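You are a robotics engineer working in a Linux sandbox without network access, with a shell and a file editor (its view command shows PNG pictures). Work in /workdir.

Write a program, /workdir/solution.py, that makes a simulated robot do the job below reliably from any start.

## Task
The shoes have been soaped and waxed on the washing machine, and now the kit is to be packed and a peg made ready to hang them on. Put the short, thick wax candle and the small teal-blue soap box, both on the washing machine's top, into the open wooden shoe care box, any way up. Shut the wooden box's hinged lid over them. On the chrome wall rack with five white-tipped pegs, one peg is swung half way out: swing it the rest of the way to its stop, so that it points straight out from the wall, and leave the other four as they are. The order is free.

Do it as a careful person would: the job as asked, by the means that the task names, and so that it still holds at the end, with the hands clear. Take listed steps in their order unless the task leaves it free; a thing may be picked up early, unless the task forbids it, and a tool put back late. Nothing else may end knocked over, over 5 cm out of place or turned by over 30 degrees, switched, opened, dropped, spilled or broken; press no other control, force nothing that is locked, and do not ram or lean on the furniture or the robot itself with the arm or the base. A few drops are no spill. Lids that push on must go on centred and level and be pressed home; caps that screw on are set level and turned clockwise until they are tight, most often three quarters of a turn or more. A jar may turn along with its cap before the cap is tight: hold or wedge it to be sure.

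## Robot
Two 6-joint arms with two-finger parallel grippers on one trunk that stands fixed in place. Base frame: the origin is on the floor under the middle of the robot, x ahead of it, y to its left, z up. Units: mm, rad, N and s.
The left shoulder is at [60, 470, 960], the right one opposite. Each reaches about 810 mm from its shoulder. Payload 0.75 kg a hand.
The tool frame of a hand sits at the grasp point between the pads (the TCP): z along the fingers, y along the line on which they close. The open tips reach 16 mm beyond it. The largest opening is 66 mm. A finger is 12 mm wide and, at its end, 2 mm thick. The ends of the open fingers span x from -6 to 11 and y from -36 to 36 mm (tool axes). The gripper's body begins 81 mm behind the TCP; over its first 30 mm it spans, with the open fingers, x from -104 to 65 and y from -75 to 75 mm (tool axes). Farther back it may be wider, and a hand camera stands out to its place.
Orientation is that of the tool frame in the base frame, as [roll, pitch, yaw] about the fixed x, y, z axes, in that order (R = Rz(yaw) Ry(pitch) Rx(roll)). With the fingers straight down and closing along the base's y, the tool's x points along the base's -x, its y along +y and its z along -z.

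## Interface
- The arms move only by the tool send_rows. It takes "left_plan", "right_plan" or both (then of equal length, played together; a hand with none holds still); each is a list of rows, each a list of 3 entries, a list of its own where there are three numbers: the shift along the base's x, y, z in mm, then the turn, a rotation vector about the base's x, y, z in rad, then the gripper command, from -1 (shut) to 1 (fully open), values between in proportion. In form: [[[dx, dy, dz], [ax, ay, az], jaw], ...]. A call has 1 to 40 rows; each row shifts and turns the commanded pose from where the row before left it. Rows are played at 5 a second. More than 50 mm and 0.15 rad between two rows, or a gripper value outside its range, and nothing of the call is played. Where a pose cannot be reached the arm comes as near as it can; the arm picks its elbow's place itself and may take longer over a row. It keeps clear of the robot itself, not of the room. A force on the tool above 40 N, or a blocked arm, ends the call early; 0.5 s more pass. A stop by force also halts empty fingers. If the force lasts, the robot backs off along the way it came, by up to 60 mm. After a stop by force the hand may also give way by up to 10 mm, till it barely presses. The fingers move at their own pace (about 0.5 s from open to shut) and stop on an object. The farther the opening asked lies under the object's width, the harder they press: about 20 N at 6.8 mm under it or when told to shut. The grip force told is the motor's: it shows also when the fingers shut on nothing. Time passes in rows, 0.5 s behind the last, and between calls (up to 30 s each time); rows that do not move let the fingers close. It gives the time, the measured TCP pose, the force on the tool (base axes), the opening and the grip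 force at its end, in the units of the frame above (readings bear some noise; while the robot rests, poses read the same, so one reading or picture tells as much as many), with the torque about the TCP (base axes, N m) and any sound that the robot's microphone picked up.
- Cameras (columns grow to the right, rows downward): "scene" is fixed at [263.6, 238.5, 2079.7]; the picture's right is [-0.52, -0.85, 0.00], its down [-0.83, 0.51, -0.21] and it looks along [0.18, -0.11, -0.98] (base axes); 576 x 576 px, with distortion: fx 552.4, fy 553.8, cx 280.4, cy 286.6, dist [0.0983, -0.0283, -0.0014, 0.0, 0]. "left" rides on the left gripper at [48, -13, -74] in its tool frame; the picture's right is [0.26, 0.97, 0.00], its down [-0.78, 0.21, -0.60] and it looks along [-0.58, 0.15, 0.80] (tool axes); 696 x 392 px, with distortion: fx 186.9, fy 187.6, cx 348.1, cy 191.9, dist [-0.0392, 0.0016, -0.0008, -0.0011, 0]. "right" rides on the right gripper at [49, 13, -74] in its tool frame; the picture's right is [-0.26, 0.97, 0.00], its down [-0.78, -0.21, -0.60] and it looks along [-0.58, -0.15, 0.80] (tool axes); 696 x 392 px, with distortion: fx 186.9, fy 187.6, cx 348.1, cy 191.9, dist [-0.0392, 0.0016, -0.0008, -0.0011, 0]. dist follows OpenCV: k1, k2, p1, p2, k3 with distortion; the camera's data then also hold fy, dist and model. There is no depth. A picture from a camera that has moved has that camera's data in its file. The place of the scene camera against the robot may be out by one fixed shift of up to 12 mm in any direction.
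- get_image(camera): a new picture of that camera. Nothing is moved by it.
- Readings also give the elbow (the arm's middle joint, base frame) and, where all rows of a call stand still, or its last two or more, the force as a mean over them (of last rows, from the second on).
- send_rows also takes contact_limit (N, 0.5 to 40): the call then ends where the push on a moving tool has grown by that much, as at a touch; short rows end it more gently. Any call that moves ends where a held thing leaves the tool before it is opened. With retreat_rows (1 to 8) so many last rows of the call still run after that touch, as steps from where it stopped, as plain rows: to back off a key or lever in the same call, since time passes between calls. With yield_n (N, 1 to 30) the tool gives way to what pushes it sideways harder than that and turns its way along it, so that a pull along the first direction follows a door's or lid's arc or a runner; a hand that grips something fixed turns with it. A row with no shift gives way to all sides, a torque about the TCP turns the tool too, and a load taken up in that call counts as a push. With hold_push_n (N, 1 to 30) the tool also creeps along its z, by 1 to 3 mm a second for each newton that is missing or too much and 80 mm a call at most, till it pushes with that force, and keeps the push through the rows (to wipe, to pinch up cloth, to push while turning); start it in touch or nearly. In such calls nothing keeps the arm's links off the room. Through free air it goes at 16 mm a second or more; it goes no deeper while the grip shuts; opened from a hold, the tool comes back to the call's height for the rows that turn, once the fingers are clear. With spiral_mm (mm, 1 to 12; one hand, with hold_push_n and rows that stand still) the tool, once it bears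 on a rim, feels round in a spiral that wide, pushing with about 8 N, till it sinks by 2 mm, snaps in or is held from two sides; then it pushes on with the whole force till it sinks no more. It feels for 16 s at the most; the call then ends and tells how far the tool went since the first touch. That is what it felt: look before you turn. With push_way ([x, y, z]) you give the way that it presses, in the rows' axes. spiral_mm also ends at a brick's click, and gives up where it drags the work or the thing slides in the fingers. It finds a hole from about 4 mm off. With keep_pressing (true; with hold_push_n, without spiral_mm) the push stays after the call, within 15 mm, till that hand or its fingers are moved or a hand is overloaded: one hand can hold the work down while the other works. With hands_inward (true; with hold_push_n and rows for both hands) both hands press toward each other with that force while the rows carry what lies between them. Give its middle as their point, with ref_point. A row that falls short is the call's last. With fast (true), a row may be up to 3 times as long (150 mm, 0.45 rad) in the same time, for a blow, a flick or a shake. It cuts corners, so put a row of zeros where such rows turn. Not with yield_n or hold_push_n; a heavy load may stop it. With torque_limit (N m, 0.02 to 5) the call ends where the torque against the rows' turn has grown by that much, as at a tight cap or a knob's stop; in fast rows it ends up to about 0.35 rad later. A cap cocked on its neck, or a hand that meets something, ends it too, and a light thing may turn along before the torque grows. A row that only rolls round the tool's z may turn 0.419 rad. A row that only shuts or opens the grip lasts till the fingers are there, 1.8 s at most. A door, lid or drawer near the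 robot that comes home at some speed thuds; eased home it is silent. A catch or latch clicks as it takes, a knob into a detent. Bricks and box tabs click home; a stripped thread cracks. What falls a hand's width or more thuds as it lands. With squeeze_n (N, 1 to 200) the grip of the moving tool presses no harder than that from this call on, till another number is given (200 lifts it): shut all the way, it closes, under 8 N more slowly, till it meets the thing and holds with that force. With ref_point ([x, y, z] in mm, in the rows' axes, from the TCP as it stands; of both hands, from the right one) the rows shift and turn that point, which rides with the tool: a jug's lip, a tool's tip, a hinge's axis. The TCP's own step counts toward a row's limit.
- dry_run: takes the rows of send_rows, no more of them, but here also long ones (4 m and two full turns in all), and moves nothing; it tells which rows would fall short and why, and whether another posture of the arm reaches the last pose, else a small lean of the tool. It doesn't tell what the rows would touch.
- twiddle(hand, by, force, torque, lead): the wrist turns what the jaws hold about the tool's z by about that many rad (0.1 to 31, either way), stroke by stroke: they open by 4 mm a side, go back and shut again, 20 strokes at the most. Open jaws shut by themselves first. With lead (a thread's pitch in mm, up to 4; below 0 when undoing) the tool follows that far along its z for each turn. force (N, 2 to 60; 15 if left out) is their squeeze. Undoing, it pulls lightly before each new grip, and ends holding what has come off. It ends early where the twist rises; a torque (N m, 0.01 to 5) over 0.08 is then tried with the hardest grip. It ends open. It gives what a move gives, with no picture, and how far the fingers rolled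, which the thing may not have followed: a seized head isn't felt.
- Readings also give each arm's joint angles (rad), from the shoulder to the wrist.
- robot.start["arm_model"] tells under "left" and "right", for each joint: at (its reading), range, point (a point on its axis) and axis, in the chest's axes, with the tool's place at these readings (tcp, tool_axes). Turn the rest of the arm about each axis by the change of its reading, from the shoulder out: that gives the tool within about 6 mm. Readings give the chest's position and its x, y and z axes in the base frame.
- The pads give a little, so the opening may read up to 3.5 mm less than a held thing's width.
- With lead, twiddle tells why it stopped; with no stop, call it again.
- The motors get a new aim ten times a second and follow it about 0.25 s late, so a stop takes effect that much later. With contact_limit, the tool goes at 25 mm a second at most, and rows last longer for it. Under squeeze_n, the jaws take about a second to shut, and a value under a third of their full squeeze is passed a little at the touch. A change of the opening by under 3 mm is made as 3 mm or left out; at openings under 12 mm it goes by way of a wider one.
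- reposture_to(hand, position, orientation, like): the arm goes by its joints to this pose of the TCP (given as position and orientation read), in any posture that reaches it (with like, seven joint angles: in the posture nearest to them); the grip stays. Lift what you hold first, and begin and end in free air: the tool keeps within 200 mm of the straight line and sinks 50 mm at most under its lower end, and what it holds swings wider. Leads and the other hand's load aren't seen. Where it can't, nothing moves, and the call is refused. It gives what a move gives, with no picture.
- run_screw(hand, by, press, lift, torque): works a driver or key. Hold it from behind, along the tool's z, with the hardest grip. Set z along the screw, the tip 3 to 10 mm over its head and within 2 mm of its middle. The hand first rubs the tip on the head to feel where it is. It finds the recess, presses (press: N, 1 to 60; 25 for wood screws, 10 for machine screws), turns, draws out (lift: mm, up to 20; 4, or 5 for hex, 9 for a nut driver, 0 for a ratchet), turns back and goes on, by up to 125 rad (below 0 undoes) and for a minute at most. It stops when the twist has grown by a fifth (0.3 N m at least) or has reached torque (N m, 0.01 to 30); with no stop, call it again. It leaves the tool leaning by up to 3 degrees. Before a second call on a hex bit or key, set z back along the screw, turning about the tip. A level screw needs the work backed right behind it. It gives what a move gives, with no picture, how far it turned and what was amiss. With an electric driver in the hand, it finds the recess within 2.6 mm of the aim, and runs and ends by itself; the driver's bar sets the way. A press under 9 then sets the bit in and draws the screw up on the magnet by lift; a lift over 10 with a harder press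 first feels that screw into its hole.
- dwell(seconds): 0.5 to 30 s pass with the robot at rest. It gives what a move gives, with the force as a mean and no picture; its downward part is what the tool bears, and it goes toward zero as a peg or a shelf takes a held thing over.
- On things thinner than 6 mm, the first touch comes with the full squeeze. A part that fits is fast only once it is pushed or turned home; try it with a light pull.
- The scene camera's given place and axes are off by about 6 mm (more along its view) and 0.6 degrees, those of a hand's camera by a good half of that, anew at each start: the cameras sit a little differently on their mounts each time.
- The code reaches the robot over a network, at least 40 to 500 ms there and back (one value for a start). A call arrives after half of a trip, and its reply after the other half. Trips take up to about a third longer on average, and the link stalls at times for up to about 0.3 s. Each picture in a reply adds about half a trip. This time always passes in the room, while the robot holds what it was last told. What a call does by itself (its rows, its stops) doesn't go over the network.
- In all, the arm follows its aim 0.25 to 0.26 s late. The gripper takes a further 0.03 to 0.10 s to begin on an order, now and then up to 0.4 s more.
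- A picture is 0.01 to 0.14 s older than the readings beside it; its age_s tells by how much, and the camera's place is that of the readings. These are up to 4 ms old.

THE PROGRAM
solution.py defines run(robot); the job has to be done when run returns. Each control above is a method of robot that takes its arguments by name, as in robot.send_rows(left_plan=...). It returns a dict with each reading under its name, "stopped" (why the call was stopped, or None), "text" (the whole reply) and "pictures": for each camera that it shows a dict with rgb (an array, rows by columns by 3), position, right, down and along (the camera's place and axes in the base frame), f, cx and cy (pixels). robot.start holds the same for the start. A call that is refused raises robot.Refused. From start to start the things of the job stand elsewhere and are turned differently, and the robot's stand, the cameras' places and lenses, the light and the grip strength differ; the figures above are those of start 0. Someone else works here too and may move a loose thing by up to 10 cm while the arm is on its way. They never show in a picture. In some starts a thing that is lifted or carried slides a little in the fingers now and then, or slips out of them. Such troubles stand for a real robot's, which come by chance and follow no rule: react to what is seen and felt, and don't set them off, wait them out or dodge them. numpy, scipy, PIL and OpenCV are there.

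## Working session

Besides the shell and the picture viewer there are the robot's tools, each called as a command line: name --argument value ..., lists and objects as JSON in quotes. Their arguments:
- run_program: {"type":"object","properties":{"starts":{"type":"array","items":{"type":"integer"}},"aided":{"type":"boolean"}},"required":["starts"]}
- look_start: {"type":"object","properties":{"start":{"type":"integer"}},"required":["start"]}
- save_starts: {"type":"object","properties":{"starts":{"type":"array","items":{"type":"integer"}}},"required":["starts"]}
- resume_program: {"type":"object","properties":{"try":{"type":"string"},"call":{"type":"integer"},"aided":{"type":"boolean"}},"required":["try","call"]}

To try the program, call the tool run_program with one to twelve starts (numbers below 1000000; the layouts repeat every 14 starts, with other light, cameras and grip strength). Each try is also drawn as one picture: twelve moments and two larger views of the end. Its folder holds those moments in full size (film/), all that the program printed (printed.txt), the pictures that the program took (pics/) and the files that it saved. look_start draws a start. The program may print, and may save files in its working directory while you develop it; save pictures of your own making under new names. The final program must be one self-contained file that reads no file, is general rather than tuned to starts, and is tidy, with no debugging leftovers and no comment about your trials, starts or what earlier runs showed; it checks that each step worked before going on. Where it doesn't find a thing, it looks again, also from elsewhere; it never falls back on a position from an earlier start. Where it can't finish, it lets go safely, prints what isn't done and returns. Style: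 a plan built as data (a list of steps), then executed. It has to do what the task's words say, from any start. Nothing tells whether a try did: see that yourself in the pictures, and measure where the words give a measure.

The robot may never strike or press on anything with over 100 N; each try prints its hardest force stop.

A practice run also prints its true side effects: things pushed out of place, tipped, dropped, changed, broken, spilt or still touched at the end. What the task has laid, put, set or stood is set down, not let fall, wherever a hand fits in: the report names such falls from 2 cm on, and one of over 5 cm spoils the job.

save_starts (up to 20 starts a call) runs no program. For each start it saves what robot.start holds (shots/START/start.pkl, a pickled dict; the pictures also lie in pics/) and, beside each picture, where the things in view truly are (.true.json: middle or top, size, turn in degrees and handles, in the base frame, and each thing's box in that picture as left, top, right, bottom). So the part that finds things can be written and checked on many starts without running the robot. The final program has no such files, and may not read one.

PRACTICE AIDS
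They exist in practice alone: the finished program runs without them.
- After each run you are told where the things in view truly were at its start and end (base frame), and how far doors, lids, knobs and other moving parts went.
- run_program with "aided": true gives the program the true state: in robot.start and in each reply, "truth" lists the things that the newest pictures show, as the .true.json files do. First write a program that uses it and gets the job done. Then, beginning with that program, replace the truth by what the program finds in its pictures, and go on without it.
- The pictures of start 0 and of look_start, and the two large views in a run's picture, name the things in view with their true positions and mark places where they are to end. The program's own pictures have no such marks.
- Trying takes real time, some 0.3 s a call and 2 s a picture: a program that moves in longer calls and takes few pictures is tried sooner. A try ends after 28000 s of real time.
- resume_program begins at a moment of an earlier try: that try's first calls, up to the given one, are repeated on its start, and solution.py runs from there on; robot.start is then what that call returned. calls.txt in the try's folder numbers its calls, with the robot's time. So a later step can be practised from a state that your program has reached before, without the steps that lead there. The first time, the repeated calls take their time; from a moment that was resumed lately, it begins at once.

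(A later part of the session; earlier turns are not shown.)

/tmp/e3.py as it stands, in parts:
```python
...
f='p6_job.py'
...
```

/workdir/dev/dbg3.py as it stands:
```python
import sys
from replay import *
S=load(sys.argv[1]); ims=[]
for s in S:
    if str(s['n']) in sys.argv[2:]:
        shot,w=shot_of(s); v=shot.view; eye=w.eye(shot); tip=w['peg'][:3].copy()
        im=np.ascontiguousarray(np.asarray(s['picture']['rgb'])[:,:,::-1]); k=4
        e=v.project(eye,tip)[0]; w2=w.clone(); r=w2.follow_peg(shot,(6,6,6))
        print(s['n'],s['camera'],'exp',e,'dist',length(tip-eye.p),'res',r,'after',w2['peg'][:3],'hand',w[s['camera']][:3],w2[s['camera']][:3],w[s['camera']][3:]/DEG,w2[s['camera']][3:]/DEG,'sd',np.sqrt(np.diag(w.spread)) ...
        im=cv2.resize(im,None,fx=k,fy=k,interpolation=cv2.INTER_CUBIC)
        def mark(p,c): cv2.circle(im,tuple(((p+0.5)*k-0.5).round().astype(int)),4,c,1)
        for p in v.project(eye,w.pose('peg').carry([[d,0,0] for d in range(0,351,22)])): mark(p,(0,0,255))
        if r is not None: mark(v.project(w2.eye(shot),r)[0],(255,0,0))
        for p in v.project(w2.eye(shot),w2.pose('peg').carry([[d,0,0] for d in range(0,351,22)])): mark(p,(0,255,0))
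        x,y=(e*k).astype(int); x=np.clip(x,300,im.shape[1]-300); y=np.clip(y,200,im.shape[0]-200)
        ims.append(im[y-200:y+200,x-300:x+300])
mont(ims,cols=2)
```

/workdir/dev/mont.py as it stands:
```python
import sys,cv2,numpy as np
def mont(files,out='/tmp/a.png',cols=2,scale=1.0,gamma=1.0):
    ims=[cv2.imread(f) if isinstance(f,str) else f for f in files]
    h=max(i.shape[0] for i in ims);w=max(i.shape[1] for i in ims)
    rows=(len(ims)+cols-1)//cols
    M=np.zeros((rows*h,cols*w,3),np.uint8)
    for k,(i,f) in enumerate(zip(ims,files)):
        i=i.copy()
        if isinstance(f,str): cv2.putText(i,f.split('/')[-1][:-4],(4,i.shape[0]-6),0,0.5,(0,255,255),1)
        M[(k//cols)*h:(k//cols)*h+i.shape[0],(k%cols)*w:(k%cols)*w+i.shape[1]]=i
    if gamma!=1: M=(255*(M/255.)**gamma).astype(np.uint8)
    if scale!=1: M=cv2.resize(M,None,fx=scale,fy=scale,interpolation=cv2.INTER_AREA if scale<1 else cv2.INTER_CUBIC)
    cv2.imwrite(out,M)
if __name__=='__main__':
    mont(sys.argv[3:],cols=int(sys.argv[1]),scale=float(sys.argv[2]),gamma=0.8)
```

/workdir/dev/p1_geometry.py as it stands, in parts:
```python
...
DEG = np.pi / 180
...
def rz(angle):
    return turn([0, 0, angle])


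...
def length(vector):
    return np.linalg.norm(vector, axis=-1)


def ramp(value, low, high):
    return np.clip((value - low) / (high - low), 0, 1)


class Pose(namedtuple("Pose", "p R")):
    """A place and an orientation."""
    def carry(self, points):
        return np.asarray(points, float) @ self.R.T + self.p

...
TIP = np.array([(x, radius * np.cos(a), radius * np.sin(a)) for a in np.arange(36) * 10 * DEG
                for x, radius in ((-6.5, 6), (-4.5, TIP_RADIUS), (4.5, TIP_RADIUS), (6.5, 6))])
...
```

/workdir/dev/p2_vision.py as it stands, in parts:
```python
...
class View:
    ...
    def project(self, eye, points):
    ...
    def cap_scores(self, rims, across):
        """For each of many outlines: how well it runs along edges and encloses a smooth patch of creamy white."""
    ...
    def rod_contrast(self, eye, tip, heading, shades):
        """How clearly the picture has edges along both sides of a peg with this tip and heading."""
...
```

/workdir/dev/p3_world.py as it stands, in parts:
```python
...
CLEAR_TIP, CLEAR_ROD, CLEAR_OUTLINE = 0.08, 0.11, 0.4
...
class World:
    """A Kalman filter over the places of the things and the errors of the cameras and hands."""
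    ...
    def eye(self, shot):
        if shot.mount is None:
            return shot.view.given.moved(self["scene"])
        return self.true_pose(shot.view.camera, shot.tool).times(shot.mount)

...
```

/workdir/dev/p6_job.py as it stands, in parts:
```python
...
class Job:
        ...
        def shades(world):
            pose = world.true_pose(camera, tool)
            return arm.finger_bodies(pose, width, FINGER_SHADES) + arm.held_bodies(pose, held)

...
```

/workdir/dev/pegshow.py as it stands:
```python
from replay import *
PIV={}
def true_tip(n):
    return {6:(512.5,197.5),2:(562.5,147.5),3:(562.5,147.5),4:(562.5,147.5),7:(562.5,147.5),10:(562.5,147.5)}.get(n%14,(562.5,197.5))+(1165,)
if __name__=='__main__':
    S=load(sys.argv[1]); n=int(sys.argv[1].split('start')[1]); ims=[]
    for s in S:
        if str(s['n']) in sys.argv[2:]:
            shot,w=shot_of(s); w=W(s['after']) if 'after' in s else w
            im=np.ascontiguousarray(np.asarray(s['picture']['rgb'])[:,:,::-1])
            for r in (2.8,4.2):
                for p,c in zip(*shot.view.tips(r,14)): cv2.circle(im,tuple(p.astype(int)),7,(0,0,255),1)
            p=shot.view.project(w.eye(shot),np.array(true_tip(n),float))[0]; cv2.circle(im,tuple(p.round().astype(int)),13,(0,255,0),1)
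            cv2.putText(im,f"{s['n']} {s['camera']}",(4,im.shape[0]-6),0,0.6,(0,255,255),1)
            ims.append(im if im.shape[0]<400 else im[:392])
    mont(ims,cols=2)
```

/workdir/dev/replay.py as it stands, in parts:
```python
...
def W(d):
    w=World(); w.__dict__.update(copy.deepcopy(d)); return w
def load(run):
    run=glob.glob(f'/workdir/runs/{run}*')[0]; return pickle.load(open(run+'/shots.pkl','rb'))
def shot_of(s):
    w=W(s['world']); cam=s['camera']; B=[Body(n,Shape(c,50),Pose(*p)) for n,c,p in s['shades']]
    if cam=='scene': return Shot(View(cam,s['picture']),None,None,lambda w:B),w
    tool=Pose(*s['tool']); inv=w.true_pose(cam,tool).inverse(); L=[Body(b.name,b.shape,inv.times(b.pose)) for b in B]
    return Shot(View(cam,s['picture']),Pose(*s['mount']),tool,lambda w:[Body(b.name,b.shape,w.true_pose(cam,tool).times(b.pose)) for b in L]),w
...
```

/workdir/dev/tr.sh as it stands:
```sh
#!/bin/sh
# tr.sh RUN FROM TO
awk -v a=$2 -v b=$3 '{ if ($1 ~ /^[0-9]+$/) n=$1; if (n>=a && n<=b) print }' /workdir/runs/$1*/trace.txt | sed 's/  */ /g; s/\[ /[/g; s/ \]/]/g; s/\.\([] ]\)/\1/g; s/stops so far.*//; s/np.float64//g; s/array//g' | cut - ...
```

View /tmp/a.png

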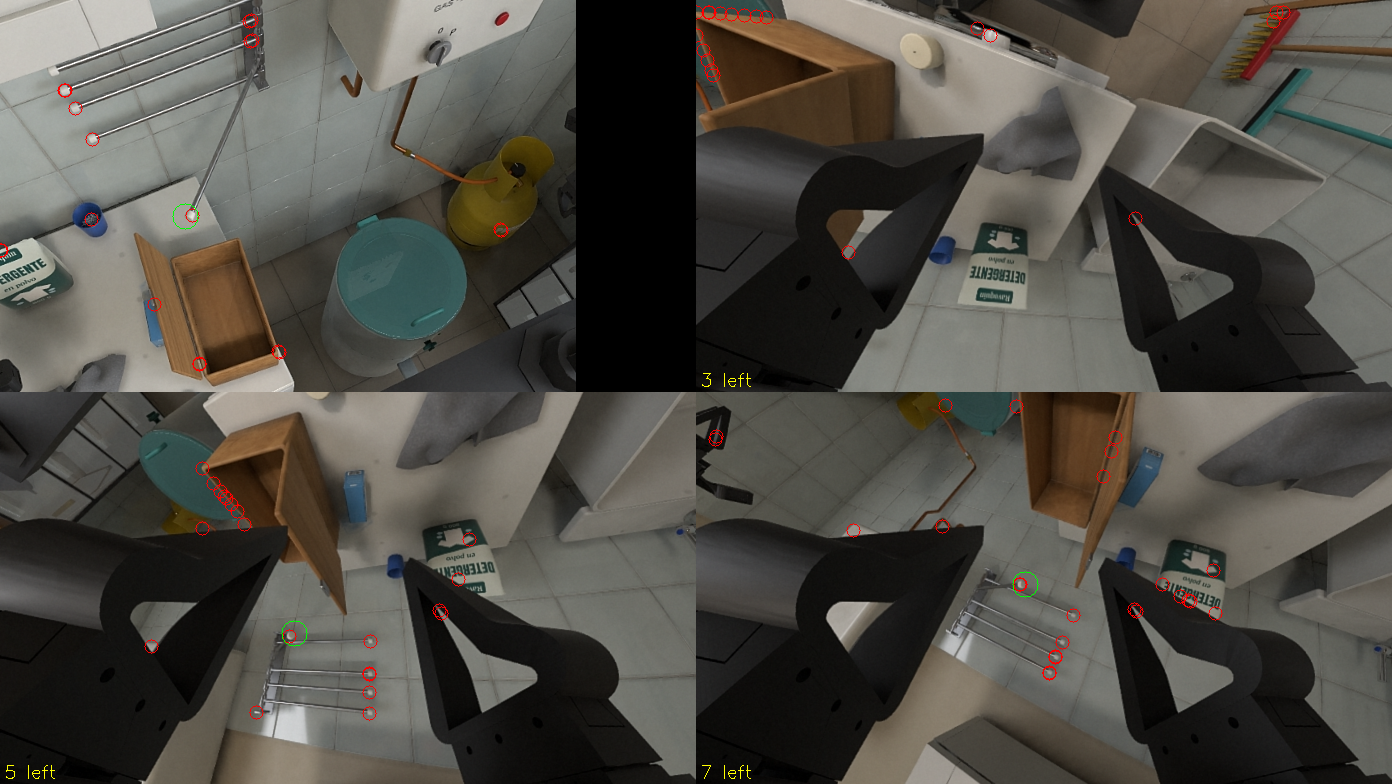

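```bash
cd /workdir/dev; cat > pegset2.py <<'E'
from replay import *
import os,re
out={}
for d in sorted(glob.glob('/workdir/runs/0*')):
    if not os.path.exists(d+'/shots.pkl') or not os.path.exists(d+'/trace.txt'): continue
    n=int(d.split('start')[1]); last=None; ok=False
    for l in open(d+'/trace.txt'):
        m=re.match(r'(\d+) ',l)
        if 'travel<pick' in l or 'TROUBLE' in l: ok='travel<pick' in l; break
        if m: last=int(m.group(1))
    if not ok: continue
    try: S=[s for s in pickle.load(open(d+'/shots.pkl','rb')) if s['n']<=last]
    except Exception as e: print(d,e); continue
    if len(S)<4 or len(S[-1]['world']['state'])!=len(World().state): continue
    out[n]=(os.path.basename(d),S)
pickle.dump(out,open('/tmp/pegset2.pkl','wb')); print(len(out))
for n,(d,S) in sorted(out.items()): print(d,[(s['camera'][0],)+(tuple(s['tool'][0].round().astype(int).tolist()) if s['tool'] else ()) for s in S])
E
python3 pegset2.py
```

```text
66
007_start0 [('s',), ('l', 300, 470, 1158), ('s',), ('l', 300, 470, 1158), ('l', 324, 347, 1206), ('l', 301, 257, 1243)]
018_start1 [('s',), ('l', 300, 470, 1158), ('s',), ('l', 300, 470, 1158), ('l', 324, 350, 1208), ('l', 302, 257, 1239)]
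018_start2 [('s',), ('l', 300, 470, 1158), ('s',), ('l', 300, 470, 1158), ('l', 323, 347, 1207), ('l', 305, 257, 1239)]
008_start3 [('s',), ('l', 301, 470, 1158), ('s',), ('l', 301, 470, 1158), ('l', 324, 351, 1208), ('l', 305, 258, 1239)]
007_start4 [('s',), ('l', 300, 470, 1158), ('s',), ('l', 300, 470, 1158), ('l', 321, 347, 1206), ('l', 301, 257, 1237)]
013_start7 [('s',), ('l', 301, 470, 1158), ('s',), ('l', 300, 470, 1158), ('l', 322, 349, 1205), ('l', 301, 258, 1240)]
008_start8 [('s',), ('l', 300, 470, 1158), ('s',), ('l', 300, 470, 1158), ('l', 321, 349, 1208), ('l', 300, 262, 1240), ('l', 300, 262, 1240), ('s',)]
019_start9 [('s',), ('l', 300, 471, 1158), ('s',), ('l', 300, 471, 1158), ('l', 323, 347, 1206), ('l', 301, 254, 1239)]
008_start10 [('s',), ('l', 300, 470, 1158), ('s',), ('l', 300, 470, 1158), ('l', 322, 349, 1204), ('l', 301, 260, 1236)]
008_start11 [('s',), ('l', 301, 470, 1158), ('s',), ('l', 301, 470, 1158), ('l', 321, 350, 1210), ('l', 299, 258, 1243), ('l', 299, 258, 1243), ('s',)]
019_start15 [('s',), ('l', 300, 469, 1157), ('s',), ('l', 300, 469, 1157), ('l', 323, 348, 1207), ('l', 301, 256, 1240)]
009_start16 [('s',), ('l', 300, 470, 1159), ('s',), ('l', 300, 470, 1159), ('l', 322, 352, 1208), ('l', 301, 258, 1238)]
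009_start19 [('s',), ('l', 300, 470, 1158), ('s',), ('l', 300, 470, 1158), ('l', 323, 349, 1205), ('l', 301, 257, 1240)]
009_start20 [('s',), ('l', 301, 470, 1158), ('s',), ('l', 301, 470, 1158), ('l', 325, 350, 1207), ('l', 304, 258, 1240)]
009_start21 [('s',), ('l', 300, 470, 1158), ('s',), ('l', 300, 470, 1158), ('l', 320, 350, 1207), ('l', 299, 258, 1241)]
009_start24 [('s',), ('l', 300, 470, 1158), ('s',), ('l', 300, 470, 1158), ('l', 322, 351, 1207), ('l', 301, 260, 1240)]
010_start26 [('s',), ('l', 300, 469, 1158), ('s',), ('l', 300, 469, 1158), ('l', 320, 348, 1207), ('l', 299, 260, 1241)]
010_start27 [('s',), ('l', 300, 469, 1158), ('s',), ('l', 300, 469, 1158), ('l', 325, 352, 1208), ('l', 303, 260, 1239)]
010_start28 [('s',), ('l', 300, 470, 1158), ('s',), ('l', 300, 470, 1158), ('l', 325, 350, 1207), ('l', 303, 257, 1241)]
011_start31 [('s',), ('l', 301, 470, 1158), ('s',), ('l', 301, 470, 1158), ('l', 323, 349, 1205), ('l', 303, 260, 1236)]
010_start32 [('s',), ('l', 301, 470, 1158), ('s',), ('s',), ('l', 301, 470, 1158), ('l', 322, 351, 1205), ('l', 300, 259, 1238)]
010_start36 [('s',), ('l', 301, 470, 1158), ('s',), ('l', 301, 470, 1158), ('l', 325, 346, 1207), ('l', 302, 257, 1240), ('l', 302, 257, 1240), ('s',), ('l', 315, 350, 1218)]
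019_start37 [('s',), ('l', 300, 471, 1158), ('s',), ('l', 300, 471, 1158), ('l', 322, 346, 1206), ('l', 301, 255, 1238)]
010_start39 [('s',), ('l', 301, 470, 1158), ('s',), ('l', 301, 470, 1158), ('l', 324, 349, 1207), ('l', 303, 259, 1238), ('l', 302, 260, 1238), ('s',)]
011_start40 [('s',), ('l', 300, 470, 1158), ('s',), ('l', 300, 470, 1158), ('l', 322, 348, 1208), ('l', 299, 257, 1240)]
011_start41 [('s',), ('l', 301, 469, 1158), ('s',), ('l', 301, 469, 1158), ('l', 321, 346, 1207), ('l', 300, 257, 1238)]
011_start42 [('s',), ('l', 300, 470, 1158), ('s',), ('l', 300, 470, 1158), ('l', 322, 349, 1208), ('l', 304, 258, 1241)]
011_start43 [('s',), ('l', 300, 470, 1158), ('s',), ('l', 300, 470, 1158), ('l', 321, 347, 1207), ('l', 299, 256, 1240)]
011_start44 [('s',), ('l', 301, 470, 1158), ('s',), ('l', 301, 470, 1158), ('l', 321, 347, 1207), ('l', 301, 257, 1238)]
012_start45 [('s',), ('l', 301, 470, 1158), ('s',), ('l', 301, 470, 1158), ('l', 323, 350, 1208), ('l', 302, 257, 1239)]
011_start46 [('s',), ('l', 300, 470, 1159), ('s',), ('l', 300, 470, 1159), ('l', 322, 349, 1207), ('l', 300, 258, 1238)]
011_start47 [('s',), ('l', 300, 469, 1158), ('s',), ('l', 300, 469, 1158), ('l', 325, 349, 1204), ('l', 303, 257, 1237)]
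011_start48 [('s',), ('l', 300, 470, 1158), ('s',), ('l', 300, 470, 1158), ('l', 325, 348, 1206), ('l', 303, 259, 1238)]
012_start49 [('s',), ('l', 300, 470, 1158), ('s',), ('l', 300, 470, 1158), ('l', 323, 353, 1208), ('l', 303, 259, 1240)]
012_start50 [('s',), ('l', 300, 470, 1158), ('s',), ('l', 300, 470, 1158), ('l', 323, 349, 1205), ('l', 302, 261, 1241)]
012_start51 [('s',), ('l', 300, 471, 1158), ('s',), ('l', 300, 471, 1158), ('l', 322, 347, 1208), ('l', 300, 255, 1240)]
012_start52 [('s',), ('l', 300, 470, 1158), ('s',), ('l', 300, 470, 1158), ('l', 323, 348, 1207), ('l', 301, 257, 1238)]
012_start53 [('s',), ('l', 301, 470, 1158), ('s',), ('l', 301, 470, 1158), ('l', 320, 348, 1210), ('l', 300, 257, 1241)]
012_start58 [('s',), ('l', 300, 470, 1158), ('s',), ('l', 300, 470, 1158), ('l', 321, 350, 1208), ('l', 300, 258, 1239)]
012_start59 [('s',), ('l', 301, 469, 1158), ('s',), ('l', 301, 469, 1158), ('l', 325, 354, 1209), ('l', 304, 259, 1238)]
020_start60 [('s',), ('l', 300, 470, 1158), ('s',), ('l', 300, 470, 1158), ('l', 324, 351, 1207), ('l', 304, 258, 1237)]
014_start61 [('s',), ('l', 300, 470, 1158), ('s',), ('l', 300, 470, 1158), ('l', 322, 349, 1205), ('l', 301, 257, 1241)]
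014_start62 [('s',), ('l', 300, 470, 1158), ('s',), ('l', 300, 470, 1158), ('l', 322, 351, 1207), ('l', 299, 260, 1242)]
020_start63 [('s',), ('l', 301, 470, 1158), ('s',), ('l', 301, 470, 1158), ('l', 326, 348, 1207), ('l', 304, 257, 1238)]
020_start64 [('s',), ('l', 300, 469, 1157), ('s',), ('l', 300, 469, 1157), ('l', 324, 346, 1207), ('l', 303, 258, 1241), ('l', 303, 258, 1240), ('s',)]
020_start65 [('s',), ('l', 300, 471, 1158), ('s',), ('l', 300, 471, 1158), ('l', 321, 350, 1206), ('l', 302, 258, 1238)]
014_start66 [('s',), ('l', 300, 470, 1158), ('s',), ('l', 300, 470, 1158), ('l', 321, 349, 1207), ('l', 300, 258, 1240)]
020_start67 [('s',), ('l', 301, 470, 1158), ('s',), ('l', 301, 470, 1158), ('l', 325, 347, 1207), ('l', 303, 258, 1239)]
020_start68 [('s',), ('l', 300, 470, 1158), ('s',), ('l', 300, 470, 1158), ('l', 323, 352, 1206), ('l', 300, 261, 1240)]
014_start69 [('s',), ('l', 300, 470, 1158), ('s',), ('l', 300, 469, 1158), ('l', 323, 348, 1206), ('l', 303, 257, 1237)]
014_start70 [('s',), ('l', 300, 471, 1158), ('s',), ('l', 300, 471, 1158), ('l', 321, 348, 1205), ('l', 302, 258, 1238)]
014_start73 [('s',), ('l', 301, 470, 1158), ('s',), ('l', 301, 470, 1158), ('l', 324, 347, 1208), ('l', 303, 257, 1238)]
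022_start74 [('s',), ('l', 300, 470, 1158), ('s',), ('l', 300, 470, 1158), ('l', 323, 346, 1205), ('l', 303, 256, 1236)]
022_start75 [('s',), ('l', 300, 470, 1158), ('s',), ('l', 300, 470, 1158), ('l', 321, 350, 1208), ('l', 300, 259, 1243)]
022_start76 [('s',), ('l', 301, 470, 1158), ('s',), ('l', 301, 470, 1158), ('l', 325, 349, 1208), ('l', 302, 257, 1241)]
023_start77 [('s',), ('l', 300, 470, 1158), ('s',), ('l', 300, 470, 1158), ('l', 322, 349, 1207), ('l', 300, 258, 1239)]
022_start78 [('s',), ('l', 301, 470, 1158), ('s',), ('l', 301, 470, 1158), ('l', 323, 347, 1207), ('l', 302, 258, 1242)]
022_start79 [('s',), ('l', 300, 471, 1158), ('s',), ('l', 300, 471, 1158), ('l', 322, 346, 1206), ('l', 303, 257, 1239)]
022_start80 [('s',), ('l', 300, 470, 1159), ('s',), ('l', 300, 470, 1159), ('l', 320, 350, 1207), ('l', 299, 261, 1239)]
023_start81 [('s',), ('l', 300, 470, 1158), ('s',), ('l', 300, 470, 1158), ('l', 322, 347, 1207), ('l', 303, 258, 1242)]
023_start82 [('s',), ('l', 300, 470, 1158), ('s',), ('l', 321, 349, 1208), ('s',), ('l', 321, 349, 1208), ('l', 315, 349, 1216)]
023_start83 [('s',), ('l', 300, 469, 1158), ('s',), ('l', 300, 469, 1158), ('l', 324, 349, 1207), ('l', 302, 258, 1238)]
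023_start84 [('s',), ('l', 300, 470, 1158), ('s',), ('l', 300, 470, 1158), ('l', 321, 350, 1206), ('l', 302, 258, 1240)]
023_start85 [('s',), ('l', 300, 470, 1158), ('s',), ('l', 300, 470, 1158), ('l', 323, 347, 1206), ('l', 300, 258, 1239)]
023_start86 [('s',), ('l', 300, 470, 1159), ('s',), ('l', 300, 470, 1159), ('l', 322, 349, 1207), ('l', 302, 260, 1238)]
023_start87 [('s',), ('l', 301, 471, 1158), ('s',), ('l', 301, 471, 1158), ('l', 324, 351, 1206), ('l', 303, 259, 1237)]
```

```bash
cd /workdir/dev; cat > pegev5.py <<'E'
from replay import *
from pegshow import true_tip
D=pickle.load(open('/tmp/pegset2.pkl','rb'))
def cap_score(view,eye,tip,heading,reach=6):
    cap=Pose(tip,rz(heading)).carry(TIP)
    across = np.array([rz(a)[:2, 0] for a in np.arange(32) * np.pi / 16])
    rim, sight = cap[(view.project(eye, cap) @ across.T).argmax(0)], tip - eye.p
    sideways = np.linalg.svd(sight[None])[2][1:]
    offsets = np.mgrid[-reach:reach+.1:1.2, -reach:reach+.1:1.2].reshape(2, -1).T @ sideways
    rims = view.project(eye, (rim + offsets[:, None]).reshape(-1, 3)).reshape(len(offsets), -1, 2)
    return view.cap_scores(rims, across).max()
def cands(self,shots):
    bundles = []
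    for shot in shots:
        pixels, contrasts = map(np.concatenate, zip(*(shot.view.tips(radius, 14) for radius in (2.8, 4.2))))
        if len(pixels):
            bundles.append((shot, self.eye(shot).p, shot.view.rays(self.eye(shot), pixels), contrasts))
    tips = []
    for (_, a, rays_a, _), (_, b, rays_b, _) in itertools.combinations(bundles, 2):
        for ray_a, ray_b in itertools.product(rays_a, rays_b):
            far_a, far_b = np.linalg.lstsq(np.c_[ray_a, -ray_b], b - a, rcond=None)[0]
            one, other = a + far_a * ray_a, b + far_b * ray_b
            if (min(far_a, far_b) > 80 and ray_a @ ray_b < 0.9 and length(one - other) < 22
                    and 150 < one[2] - self["top"] < 600 and 300 < one[0] < 800
                    and all(length(one - tip) > 12 for tip in tips)):
                tips.append((one + other) / 2)
    out=[]
    for tip in tips:
        sightings=[]; f=[]
        for shot, origin, rays, contrasts in bundles:
            nearest = origin + rays * (rays @ (tip - origin))[:, None]
            merits = contrasts * ramp(length(nearest - tip), 22, 6); k=merits.argmax()
            if merits.max() > CLEAR_TIP / 2:
                sightings.append((shot, nearest[k])); f.append((contrasts[k],length(nearest[k]-tip)))
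        if len(sightings)<3 or sightings[0][0] is not shots[0]: continue
        H=np.arange(-96,97,1.0)*DEG
        C=np.array([[s.view.rod_contrast(self.eye(s),t,h,sh) for h in H] for s,t in sightings for sh in [s.shades(self)]])
        b=ndimage.gaussian_filter1d(C.sum(0),1.0).argmax(); b0=ndimage.gaussian_filter1d(C[0],1.0).argmax()
        caps=[cap_score(s.view,self.eye(s),t,H[b]) for s,t in sightings]
        out.append(dict(tip=tip,f=np.array(f),C=C,h=H[b]/DEG,h0=H[b0]/DEG,c=C[:,b],c0=C[0,b0],caps=np.array(caps)))
    return out
R={}
for n,(d,S) in sorted(D.items()):
    sc=[s for s in S if s['camera']=='scene']; hs=[s for s in S if s['camera']!='scene']
    far=[hs[0]]
    for s in hs:
        if all(length(s['tool'][0]-o['tool'][0])>40 for o in far): far.append(s)
    if n==82: far=hs[-3:]
    w=W(S[-1]['after']); 
    try: shots=[shot_of(s)[0] for s in [sc[1]]+far[-3:]]
    except Exception as e: print(d,e); continue
    R[n]=cands(w,shots)
    for c in R[n]: c['err']=length(c['tip']-np.array(true_tip(n)))
pickle.dump(R,open('/tmp/pegc.pkl','wb'))
E
time python3 pegev5.py; cat > /tmp/show.py <<'E'
import pickle,numpy as np
np.set_printoptions(precision=2,suppress=True,linewidth=220)
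R=pickle.load(open('/tmp/pegc.pkl','rb'))
def line(n,c): return f"{n} {c['tip'].round(0)} e{c['err']:.0f} h{c['h']:.0f}/{c['h0']:.0f} rod{c['c']} c0 {c['c0']:.2f} con{c['f'][:,0]} d{c['f'][:,1].round(0)} cap{c['caps']}"
print('TRUE')
for n,C in R.items():
    T=[c for c in C if c['err']<22]
    if not T: print(n,'NONE',len(C)); continue
    c=min(T,key=lambda c:c['err'])
    if abs(c['h']+45)>4 or abs(c['h0']+45)>4 or c['c'][0]<0.2 or c['caps'].min()<0.4 or c['f'][:,1].max()>10 or n in(82,87): print(line(n,c))
print('FALSE')
for n,C in R.items():
    for c in C:
        if c['err']>=22 and (15<abs(c['h'])<70 or 15<abs(c['h0'])<70) and c['c'].max()>0.1: print(line(n,c))
E
python3 /tmp/show.py
```

```text
TRUE
31 NONE 13
36 [ 560.  194. 1171.] e8 h-43/-43 rod[0.2  0.11 0.19] c0 0.20 con[0.3  0.36 0.4 ] d[1. 1. 3.] cap[0.53 0.72 0.68]
43 [ 561.  191. 1166.] e7 h-44/-44 rod[0.23 0.15 0.23] c0 0.23 con[0.33 0.33 0.36] d[ 1. 11.  3.] cap[0.55 0.64 0.66]
47 NONE 2
78 [ 560.  191. 1168.] e8 h-43/-43 rod[0.16 0.08 0.17] c0 0.16 con[0.33 0.3  0.37] d[1. 1. 1.] cap[0.53 0.58 0.64]
82 [ 557.  192. 1172.] e10 h-44/-44 rod[0.26 0.13 0.12 0.1 ] c0 0.26 con[0.35 0.3  0.3  0.3 ] d[2. 2. 2. 1.] cap[0.59 0.54 0.56 0.62]
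87 [ 554.  139. 1175.] e16 h-44/-44 rod[0.2  0.16 0.19] c0 0.20 con[0.34 0.33 0.37] d[1. 1. 3.] cap[0.56 0.81 0.68]
FALSE
4 [ 534.   96. 1007.] e169 h-33/-2 rod[0.03 0.02 0.13] c0 0.06 con[0.2  0.32 0.23] d[ 6. 18.  6.] cap[0.01 0.4  0.33]
7 [ 586.  129. 1160.] e30 h-44/-44 rod[0.37 0.11 0.17] c0 0.37 con[0.24 0.3  0.3 ] d[4. 4. 7.] cap[0.22 0.78 0.68]
8 [ 331.  268. 1134.] e244 h60/94 rod[0.05 0.15 0.15] c0 0.11 con[0.44 0.13 0.25] d[ 0.  0. 17.] cap[0.09 0.27 0.  ]
8 [ 328.  343. 1183.] e277 h89/49 rod[0.1  0.23 0.15] c0 0.16 con[0.27 0.41 0.19] d[15.  0.  0.] cap[0.49 0.19 0.08]
8 [ 326.  280. 1159.] e250 h69/94 rod[0.04 0.15 0.2 ] c0 0.11 con[0.35 0.13 0.36] d[19. 11. 11.] cap[0.1  0.21 0.08]
8 [ 313.  287. 1153.] e266 h60/94 rod[0.05 0.18 0.17] c0 0.11 con[0.44 0.13 0.25] d[19.  5.  4.] cap[0.08 0.17 0.  ]
11 [ 327.  324. 1237.] e277 h-40/-5 rod[0.05 0.19 0.06] c0 0.15 con[0.35 0.31 0.3 ] d[ 7.  7. 15.] cap[0.01 0.21 0.02]
11 [ 324.  302. 1098.] e269 h49/-5 rod[0.06 0.13 0.1 ] c0 0.21 con[0.35 0.21 0.18] d[9. 8. 9.] cap[0.07 0.14 0.  ]
31 [ 330.  230. 1104.] e255 h67/-9 rod[0.03 0.18 0.1 ] c0 0.21 con[0.38 0.15 0.19] d[ 8.  8. 15.] cap[0.04 0.08 0.07]
31 [ 550.  133. 1177.] e23 h-44/-44 rod[0.22 0.12 0.17] c0 0.22 con[0.39 0.33 0.35] d[1. 1. 5.] cap[0.6  0.77 0.64]
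31 [ 326.  229. 1119.] e254 h66/-9 rod[0.03 0.15 0.09] c0 0.20 con[0.38 0.15 0.19] d[ 9. 15.  9.] cap[0.04 0.07 0.08]
31 [ 410.  260. 1254.] e209 h-45/-44 rod[0.08 0.18 0.07] c0 0.12 con[0.36 0.09 0.24] d[11.  8. 11.] cap[0.12 0.29 0.22]
32 [ 582.  126. 1161.] e30 h-45/-45 rod[0.4  0.08 0.19] c0 0.40 con[0.25 0.34 0.34] d[0. 0. 7.] cap[0.27 0.79 0.71]
32 [ 605.  106. 1153.] e60 h-45/-45 rod[0.36 0.08 0.19] c0 0.36 con[0.24 0.34 0.34] d[ 1.  1. 16.] cap[0.24 0.79 0.71]
36 [ 328.  316. 1105.] e270 h59/-18 rod[0.03 0.14 0.1 ] c0 0.16 con[0.27 0.24 0.22] d[ 8.  8. 17.] cap[0.09 0.08 0.  ]
36 [ 334.  315. 1228.] e265 h-65/-18 rod[0.06 0.1  0.15] c0 0.14 con[0.27 0.36 0.25] d[9. 9. 4.] cap[0.1  0.24 0.02]
36 [ 405.  274. 1269.] e204 h-36/89 rod[0.06 0.36 0.03] c0 0.08 con[0.26 0.14 0.25] d[ 8.  8. 17.] cap[0.   0.09 0.23]
36 [ 368.  292. 1265.] e238 h-36/-18 rod[0.03 0.43 0.1 ] c0 0.08 con[0.23 0.14 0.24] d[ 1.  1. 11.] cap[0.   0.17 0.2 ]
36 [ 355.  307. 1224.] e242 h-60/-18 rod[0.03 0.09 0.13] c0 0.11 con[0.23 0.36 0.22] d[6. 6. 8.] cap[0.06 0.2  0.02]
36 [ 350.  300. 1262.] e255 h-35/-18 rod[0.04 0.45 0.11] c0 0.11 con[0.23 0.14 0.24] d[ 3.  3. 17.] cap[0.02 0.14 0.18]
36 [ 327.  293. 1277.] e278 h-18/-18 rod[0.13 0.15 0.06] c0 0.13 con[0.27 0.21 0.25] d[10. 17. 10.] cap[0.04 0.15 0.14]
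36 [ 337.  311. 1082.] e266 h-17/-18 rod[0.16 0.   0.1 ] c0 0.16 con[0.27 0.24 0.22] d[10. 19. 10.] cap[0.09 0.1  0.  ]
36 [ 367.  288. 1278.] e243 h-36/-18 rod[0.03 0.43 0.03] c0 0.08 con[0.23 0.14 0.25] d[ 3. 14.  3.] cap[0.   0.15 0.18]
39 [ 349.  317. 1228.] e253 h-59/-4 rod[0.04 0.1  0.15] c0 0.11 con[0.47 0.33 0.27] d[4. 3. 5.] cap[0.16 0.24 0.02]
39 [ 379.  308. 1220.] e222 h-57/-96 rod[0.04 0.08 0.15] c0 0.07 con[0.17 0.33 0.27] d[11. 11. 15.] cap[0.04 0.23 0.02]
40 [ 329.  146. 1003.] e289 h14/16 rod[0.07 0.   0.11 0.13] c0 0.10 con[0.32 0.21 0.15 0.15] d[18.  6. 13.  5.] cap[0.01 0.07 0.07 0.  ]
42 [ 657.  311. 1291.] e195 h-61/70 rod[0.05 0.14 0.08] c0 0.20 con[0.26 0.22 0.24] d[ 9.  9. 18.] cap[0.   0.27 0.27]
42 [ 372.  278. 1269.] e232 h-35/-9 rod[0.03 0.36 0.08] c0 0.14 con[0.19 0.14 0.22] d[ 6.  6. 14.] cap[0.39 0.15 0.17]
42 [ 314.  324. 1236.] e288 h-56/-88 rod[0.11 0.07 0.14] c0 0.27 con[0.11 0.29 0.3 ] d[11. 11. 16.] cap[0.43 0.18 0.03]
42 [ 308.  297. 1282.] e297 h-21/-88 rod[0.07 0.15 0.05] c0 0.26 con[0.11 0.29 0.24] d[ 8.  7. 13.] cap[0.43 0.12 0.15]
42 [ 368.  281. 1257.] e231 h-35/-8 rod[0.03 0.38 0.08] c0 0.16 con[0.19 0.14 0.22] d[ 5. 13.  5.] cap[0.38 0.14 0.17]
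42 [ 303.  324. 1232.] e296 h-56/-88 rod[0.11 0.07 0.14] c0 0.27 con[0.11 0.29 0.3 ] d[10. 18. 10.] cap[0.43 0.17 0.01]
42 [ 366.  287. 1264.] e238 h-35/-9 rod[0.03 0.39 0.08] c0 0.14 con[0.19 0.14 0.22] d[13.  5.  5.] cap[0.39 0.16 0.17]
47 [ 550.  187. 1180.] e23 h-43/-43 rod[0.26 0.14 0.23] c0 0.26 con[0.36 0.32 0.35] d[1. 1. 4.] cap[0.68 0.64 0.67]
49 [ 582.  126. 1157.] e30 h-45/-45 rod[0.41 0.1  0.18] c0 0.41 con[0.19 0.3  0.36] d[6. 5. 6.] cap[0.22 0.8  0.65]
50 [ 362.  324. 1030.] e273 h-17/-17 rod[0.17 0.1  0.15] c0 0.17 con[0.5  0.28 0.16] d[ 4.  2. 17.] cap[0.08 0.   0.  ]
50 [ 402.  311. 1011.] e250 h-17/-17 rod[0.12 0.07 0.13] c0 0.12 con[0.24 0.19 0.16] d[ 2.  2. 15.] cap[0.07 0.   0.  ]
50 [ 506.  281. 1006.] e189 h90/-54 rod[0.01 0.1  0.08] c0 0.09 con[0.23 0.3  0.5 ] d[ 2.  2. 12.] cap[0.01 0.07 0.25]
50 [ 395.  314. 1022.] e249 h-17/-18 rod[0.12 0.07 0.13] c0 0.11 con[0.23 0.19 0.16] d[ 2.  2. 18.] cap[0.07 0.   0.  ]
50 [ 479.  291. 1032.] e182 h90/-50 rod[0.03 0.11 0.09] c0 0.10 con[0.23 0.3  0.41] d[ 2.  2. 19.] cap[0.06 0.07 0.23]
50 [ 371.  317. 1226.] e234 h-55/-17 rod[0.06 0.06 0.13] c0 0.10 con[0.5  0.31 0.26] d[11. 12. 10.] cap[0.14 0.19 0.02]
50 [ 360.  317. 1000.] e287 h-17/-17 rod[0.18 0.17 0.2 ] c0 0.18 con[0.5  0.32 0.19] d[ 3. 14.  4.] cap[0.09 0.   0.  ]
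50 [ 364.  311. 1044.] e259 h-17/-17 rod[0.16 0.09 0.11] c0 0.16 con[0.5  0.28 0.16] d[ 9. 18. 11.] cap[0.08 0.   0.  ]
50 [ 362.  315. 1018.] e275 h-17/-17 rod[0.17 0.11 0.16] c0 0.17 con[0.5  0.28 0.16] d[ 5. 10.  7.] cap[0.08 0.   0.  ]
51 [ 608.  477. 1060.] e302 h65/65 rod[0.11 0.04 0.  ] c0 0.11 con[0.15 0.17 0.23] d[ 4.  4. 17.] cap[0.37 0.36 0.08]
53 [ 304.  303. 1129.] e282 h50/-5 rod[0.03 0.18 0.1 ] c0 0.21 con[0.26 0.17 0.24] d[ 4.  1. 13.] cap[0.1  0.09 0.  ]
53 [ 298.  299. 1158.] e284 h45/-5 rod[0.04 0.13 0.18] c0 0.20 con[0.26 0.19 0.22] d[ 3.  6. 12.] cap[0.1  0.12 0.  ]
60 [ 577.  126. 1162.] e26 h-44/-44 rod[0.26 0.08 0.14] c0 0.26 con[0.18 0.26 0.3 ] d[2. 2. 5.] cap[0.17 0.69 0.58]
60 [ 514.  113. 1009.] e167 h-34/2 rod[0.02 0.02 0.14] c0 0.08 con[0.16 0.24 0.26] d[11. 13. 13.] cap[0.   0.4  0.26]
60 [543.  91. 999.] e176 h-34/37 rod[0.04 0.02 0.15] c0 0.07 con[0.18 0.24 0.26] d[ 1. 14.  1.] cap[0.01 0.45 0.33]
62 [ 750.  295. 1268.] e277 h-10/64 rod[0.   0.22 0.12] c0 0.03 con[0.23 0.32 0.28] d[1. 1. 5.] cap[0.47 0.77 0.64]
64 [ 346.  330. 1005.] e300 h-17/-18 rod[0.25 0.12 0.23] c0 0.28 con[0.28 0.36 0.32] d[ 1.  1. 12.] cap[0.1  0.   0.06]
64 [ 353.  310. 1225.] e245 h-67/-18 rod[0.06 0.12 0.11] c0 0.18 con[0.28 0.31 0.26] d[2. 2. 6.] cap[0.12 0.18 0.02]
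64 [ 333.  333. 1035.] e296 h-17/-18 rod[0.27 0.1  0.2 ] c0 0.30 con[0.23 0.36 0.32] d[ 3.  3. 17.] cap[0.09 0.   0.05]
64 [ 342.  315. 1228.] e258 h-60/-18 rod[0.06 0.09 0.15] c0 0.20 con[0.23 0.31 0.27] d[4. 4. 1.] cap[0.1  0.21 0.02]
64 [ 392.  316. 1001.] e264 h-17/-18 rod[0.16 0.09 0.14] c0 0.16 con[0.22 0.18 0.23] d[1. 1. 9.] cap[0.1 0.  0. ]
64 [ 371.  303. 1221.] e226 h-59/-18 rod[0.05 0.08 0.14] c0 0.15 con[0.24 0.31 0.26] d[ 0.  0. 18.] cap[0.12 0.19 0.02]
64 [ 371.  322. 1036.] e262 h-17/-18 rod[0.19 0.07 0.12] c0 0.21 con[0.24 0.18 0.23] d[ 4.  4. 18.] cap[0.13 0.   0.  ]
64 [ 347.  320. 1027.] e284 h-17/-18 rod[0.24 0.1  0.16] c0 0.26 con[0.28 0.36 0.18] d[ 7. 16.  7.] cap[0.09 0.   0.  ]
64 [ 333.  319. 1054.] e282 h-17/-18 rod[0.26 0.1  0.14] c0 0.29 con[0.23 0.36 0.18] d[ 9. 20.  9.] cap[0.08 0.   0.  ]
64 [ 391.  308. 1022.] e249 h-17/-18 rod[0.16 0.08 0.11] c0 0.16 con[0.22 0.18 0.21] d[ 6. 16.  6.] cap[0.09 0.   0.  ]
64 [ 370.  317. 1007.] e276 h-17/-18 rod[0.2  0.09 0.16] c0 0.22 con[0.24 0.18 0.2 ] d[ 5. 15.  5.] cap[0.14 0.   0.  ]
64 [ 355.  316. 1035.] e272 h-17/-18 rod[0.22 0.08 0.14] c0 0.24 con[0.2  0.18 0.2 ] d[ 7. 17.  7.] cap[0.12 0.   0.  ]
66 [ 586.  131. 1167.] e29 h-44/-44 rod[0.31 0.11 0.18] c0 0.31 con[0.19 0.28 0.32] d[ 2.  2. 12.] cap[0.26 0.81 0.65]
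69 [ 680.  330. 1160.] e177 h65/65 rod[0.16 0.01 0.  ] c0 0.16 con[0.17 0.29 0.17] d[ 1.  1. 17.] cap[0.   0.31 0.31]
69 [ 654.  311. 1258.] e173 h-38/65 rod[0.06 0.21 0.11] c0 0.17 con[0.17 0.25 0.18] d[ 7.  7. 18.] cap[0.   0.26 0.24]
73 [ 544.  138. 1192.] e34 h-44/-44 rod[0.31 0.12 0.19] c0 0.31 con[0.49 0.26 0.37] d[ 9.  8. 19.] cap[0.72 0.33 0.62]
73 [ 430.  269. 1300.] e225 h-47/95 rod[0.11 0.06 0.04] c0 0.10 con[0.19 0.17 0.2 ] d[ 7.  7. 16.] cap[0.2  0.09 0.21]
74 [ 539.  146. 1177.] e26 h-48/37 rod[0.03 0.12 0.14] c0 0.08 con[0.22 0.23 0.29] d[ 7. 16.  7.] cap[0.   0.65 0.6 ]
75 [ 585.  168. 1170.] e37 h-43/-43 rod[0.28 0.1  0.21] c0 0.28 con[0.15 0.3  0.33] d[ 3.  3. 12.] cap[0.29 0.74 0.71]
78 [ 322.  326. 1231.] e281 h-68/-18 rod[0.06 0.13 0.12] c0 0.16 con[0.22 0.3  0.23] d[ 9.  9. 17.] cap[0.12 0.17 0.02]
78 [ 365.  308. 1221.] e233 h-73/-18 rod[0.04 0.13 0.12] c0 0.11 con[0.22 0.3  0.23] d[ 3.  3. 11.] cap[0.05 0.26 0.02]
78 [ 385.  318. 1044.] e246 h-17/-18 rod[0.15 0.04 0.09] c0 0.14 con[0.22 0.2  0.18] d[ 6.  6. 18.] cap[0.04 0.   0.  ]
78 [ 356.  301. 1268.] e253 h-34/-18 rod[0.04 0.2  0.02] c0 0.10 con[0.22 0.16 0.23] d[ 4.  4. 12.] cap[0.   0.28 0.15]
78 [ 360.  296. 1257.] e244 h-34/-18 rod[0.04 0.2  0.07] c0 0.10 con[0.22 0.16 0.23] d[ 8. 12.  8.] cap[0.   0.3  0.17]
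78 [ 384.  307. 1033.] e248 h-17/-18 rod[0.16 0.04 0.09] c0 0.14 con[0.22 0.2  0.18] d[ 6. 17.  6.] cap[0.04 0.   0.  ]
78 [ 356.  316. 1224.] e245 h-73/-18 rod[0.04 0.14 0.13] c0 0.11 con[0.22 0.3  0.23] d[13.  0.  2.] cap[0.04 0.25 0.02]
78 [ 365.  289. 1268.] e241 h-34/-18 rod[0.04 0.19 0.02] c0 0.10 con[0.22 0.16 0.23] d[16.  1.  1.] cap[0.   0.32 0.17]
81 [ 330.  299. 1103.] e261 h51/-5 rod[0.04 0.16 0.09] c0 0.14 con[0.18 0.16 0.19] d[7. 7. 8.] cap[0.13 0.14 0.  ]
81 [ 375.  300. 1224.] e222 h-52/-5 rod[0.03 0.05 0.14] c0 0.10 con[0.19 0.32 0.24] d[ 0.  0. 19.] cap[0.1  0.23 0.01]
81 [ 356.  306. 1229.] e241 h-52/-5 rod[0.05 0.05 0.15] c0 0.11 con[0.18 0.32 0.24] d[ 5.  5. 11.] cap[0.1  0.18 0.01]
82 [ 521.  184. 1284.] e127 h-39/-44 rod[0.06 0.27 0.22 0.24] c0 0.26 con[0.35 0.43 0.44 0.38] d[7. 7. 7. 8.] cap[0.52 0.16 0.1  0.17]
82 [ 546.  182. 1186.] e31 h-43/-44 rod[0.24 0.07 0.06 0.09] c0 0.26 con[0.35 0.19 0.21 0.3 ] d[11. 11. 11. 19.] cap[0.58 0.2  0.2  0.62]
82 [ 615.  331. 1259.] e171 h-8/66 rod[0.01 0.25 0.2  0.27] c0 0.13 con[0.26 0.25 0.22 0.26] d[10. 10. 10.  9.] cap[0.   0.36 0.26 0.32]
82 [ 305.  425. 1205.] e346 h19/-84 rod[0.02 0.19 0.19 0.11] c0 0.08 con[0.35 0.17 0.19 0.18] d[10. 18. 18. 10.] cap[0.13 0.1  0.11 0.11]
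real	2m8.748s
user	2m7.767s
sys	0m0.833s
```

```bash
cd /workdir/dev; ./tr.sh 023_start81 78 99 | cut -c1-170; python3 dbg3.py 023_start81 100 103 105 110 113 115
```

```text
79 t139 l take_peg<swing_peg 3 [575 174 1165] lag [0.2 -1.1 -0.6] [-0.3 -0.1 0.5] F [-13 10 -3] w 65.5 
80 t141 l set_opening<take_peg 2 [575 173 1165] lag [0.5 -0.6 -0.1] [0 -0.1 0.2] F [-10 7 -0] w 9.7 
81 t145 l carry_peg<g 20 [474 -49 1168] lag [-1.8 -1.2 2.2] [-0.3 -0.4 -0.1] F [-12 17 -1] w 8.9 
82 t146 l creep<carry_peg 2 [473 -51 1168] lag [-1.9 -1.4 2] [-0.4 -0.5 -0.1] F [-11 17 -0] w 8.9 
83 t147 l creep<carry_peg 2 [473 -53 1168] lag [-1.9 -1.6 2.1] [-0.3 -0.5 -0.2] F [-11 15 0] w 8.9 
84 t148 l creep<carry_peg 2 [473 -56 1167] lag [-2 -2.5 1.7] [-0.2 -0.5 -0.2] F [-13 17 -0] w 8.9 
85 t150 l creep<carry_peg 2 [473 -57 1168] lag [-2.1 -2 2.1] [-0.2 -0.5 -0.1] F [-12 17 0] w 8.9 
86 t151 l creep<carry_peg 2 [473 -59 1168] lag [-2.2 -2.2 2] [-0.2 -0.5 -0.1] F [-12 16 0] w 8.9 
87 t152 l creep<carry_peg 2 [473 -61 1168] lag [-2.2 -1.9 2.1] [-0.2 -0.5 -0] F [-10 18 -0] w 8.9 
88 t153 l creep<carry_peg 2 [473 -62 1168] lag [-2.1 -1.8 1.9] [-0.1 -0.5 -0.3] F [-13 17 -0] w 8.9 
89 t154 l creep<carry_peg 2 [473 -64 1168] lag [-2.3 -1.8 2.1] [-0 -0.4 -0.2] F [-13 18 0] w 8.9 
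90 t155 l creep<carry_peg 2 [473 -66 1168] lag [-2.3 -1.7 2] [-0 -0.4 -0.1] F [-13 18 0] w 8.9 
91 t156 l creep<carry_peg 2 [473 -69 1168] lag [-2.5 -2.7 2] [-0.1 -0.5 -0.1] F [-11 19 -0] w 8.9 
92 t157 l creep<carry_peg 2 [473 -69 1168] lag [-2.7 -1.3 2.1] [-0.1 -0.5 -0.3] F [-8 9 2] w 8.9 
93 t158 l creep<carry_peg 2 [473 -70 1168] lag [-2.6 -0.2 2.1] [-0.1 -0.5 -0.3] F [-12 16 0] w 8.9 
 carry_peg (True, ([455.2, -66.8, 1165.6]), (1.9))
94 t160 l set_opening<leave_peg 2 [473 -70 1167] lag [-2.8 -0.4 1.3] [-0 -0.3 -0.2] F [-5 6 -3] w 65.5 
95 t162 l leave_peg<swing_peg 3 [461 -76 1160] lag [8.4 -5.3 -17.7] [1.1 0.8 -0.1] F [9 -16 1] w 65.5 
96 t163 l leave_peg<swing_peg 4 [428 -75 1172] lag [0.4 -3.2 -5.9] [0.5 0.2 0.1] F [10 -21 2] w 65.5 
97 t165 l leave_peg<swing_peg 5 [377 -73 1180] lag [-0.2 0.1 2.3] [-0 -0.2 -0] F [8 -22 2] w 65.5 
 follow_peg [458.8 -53.1 1165.2]
 measure_peg (True, ([458.6, -53.4, 1165.3]), (-0.1), -1, None)
99 t167 l travel<take_peg 4 [378 -6 1173] lag [-2.8 0.8 8] [-0.4 -0.3 0.2] F [4 -16 1] w 65.5 
 follow_peg None
100 left exp [339.1 124.9] dist 183.49093203801627 res None after [ 458.6  -53.4 1165.3] hand [0. 0. 0.] [0. 0. 0.] [-0.1  0.1  0.2] [-0.1  0.1  0.2] sd [4.8 4.5 4.5 0. ]
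103 left exp [348.3 148.1] dist 139.23772203551715 res None after [ 458.6  -53.4 1165.3] hand [0. 0. 0.] [0. 0. 0.] [-0.1  0.1  0.2] [-0.1  0.1  0.2] sd [4.8 4.5 4.5 0. ]
105 left exp [350.  176.3] dist 105.22889426470925 res None after [ 458.6  -53.4 1165.3] hand [0. 0. 0.] [0. 0. 0.] [-0.1  0.1  0.2] [-0.1  0.1  0.2] sd [4.8 4.5 4.5 0. ]
110 left exp [344.9 128.3] dist 182.2949934359789 res None after [ 459.3  -51.8 1165.3] hand [0. 0. 0.] [0. 0. 0.] [-0.  0.  0.] [-0.  0.  0.] sd [4.8 4.5 4.6 0. ]
113 left exp [348.7 146.8] dist 139.59431119124793 res None after [ 459.3  -51.8 1165.3] hand [0. 0. 0.] [0. 0. 0.] [-0.  0.  0.] [-0.  0.  0.] sd [4.8 4.5 4.6 0. ]
115 left exp [348.9 175.5] dist 104.63116235991217 res [ 459.9  -51.1 1166.3] after [ 459.9  -51.1 1166.2] hand [0. 0. 0.] [-0.2 -0.1 -0.3] [-0.  0.  0.] [ 0.  0. -0.] sd [4.8 4.5 4.6 0. ]
```

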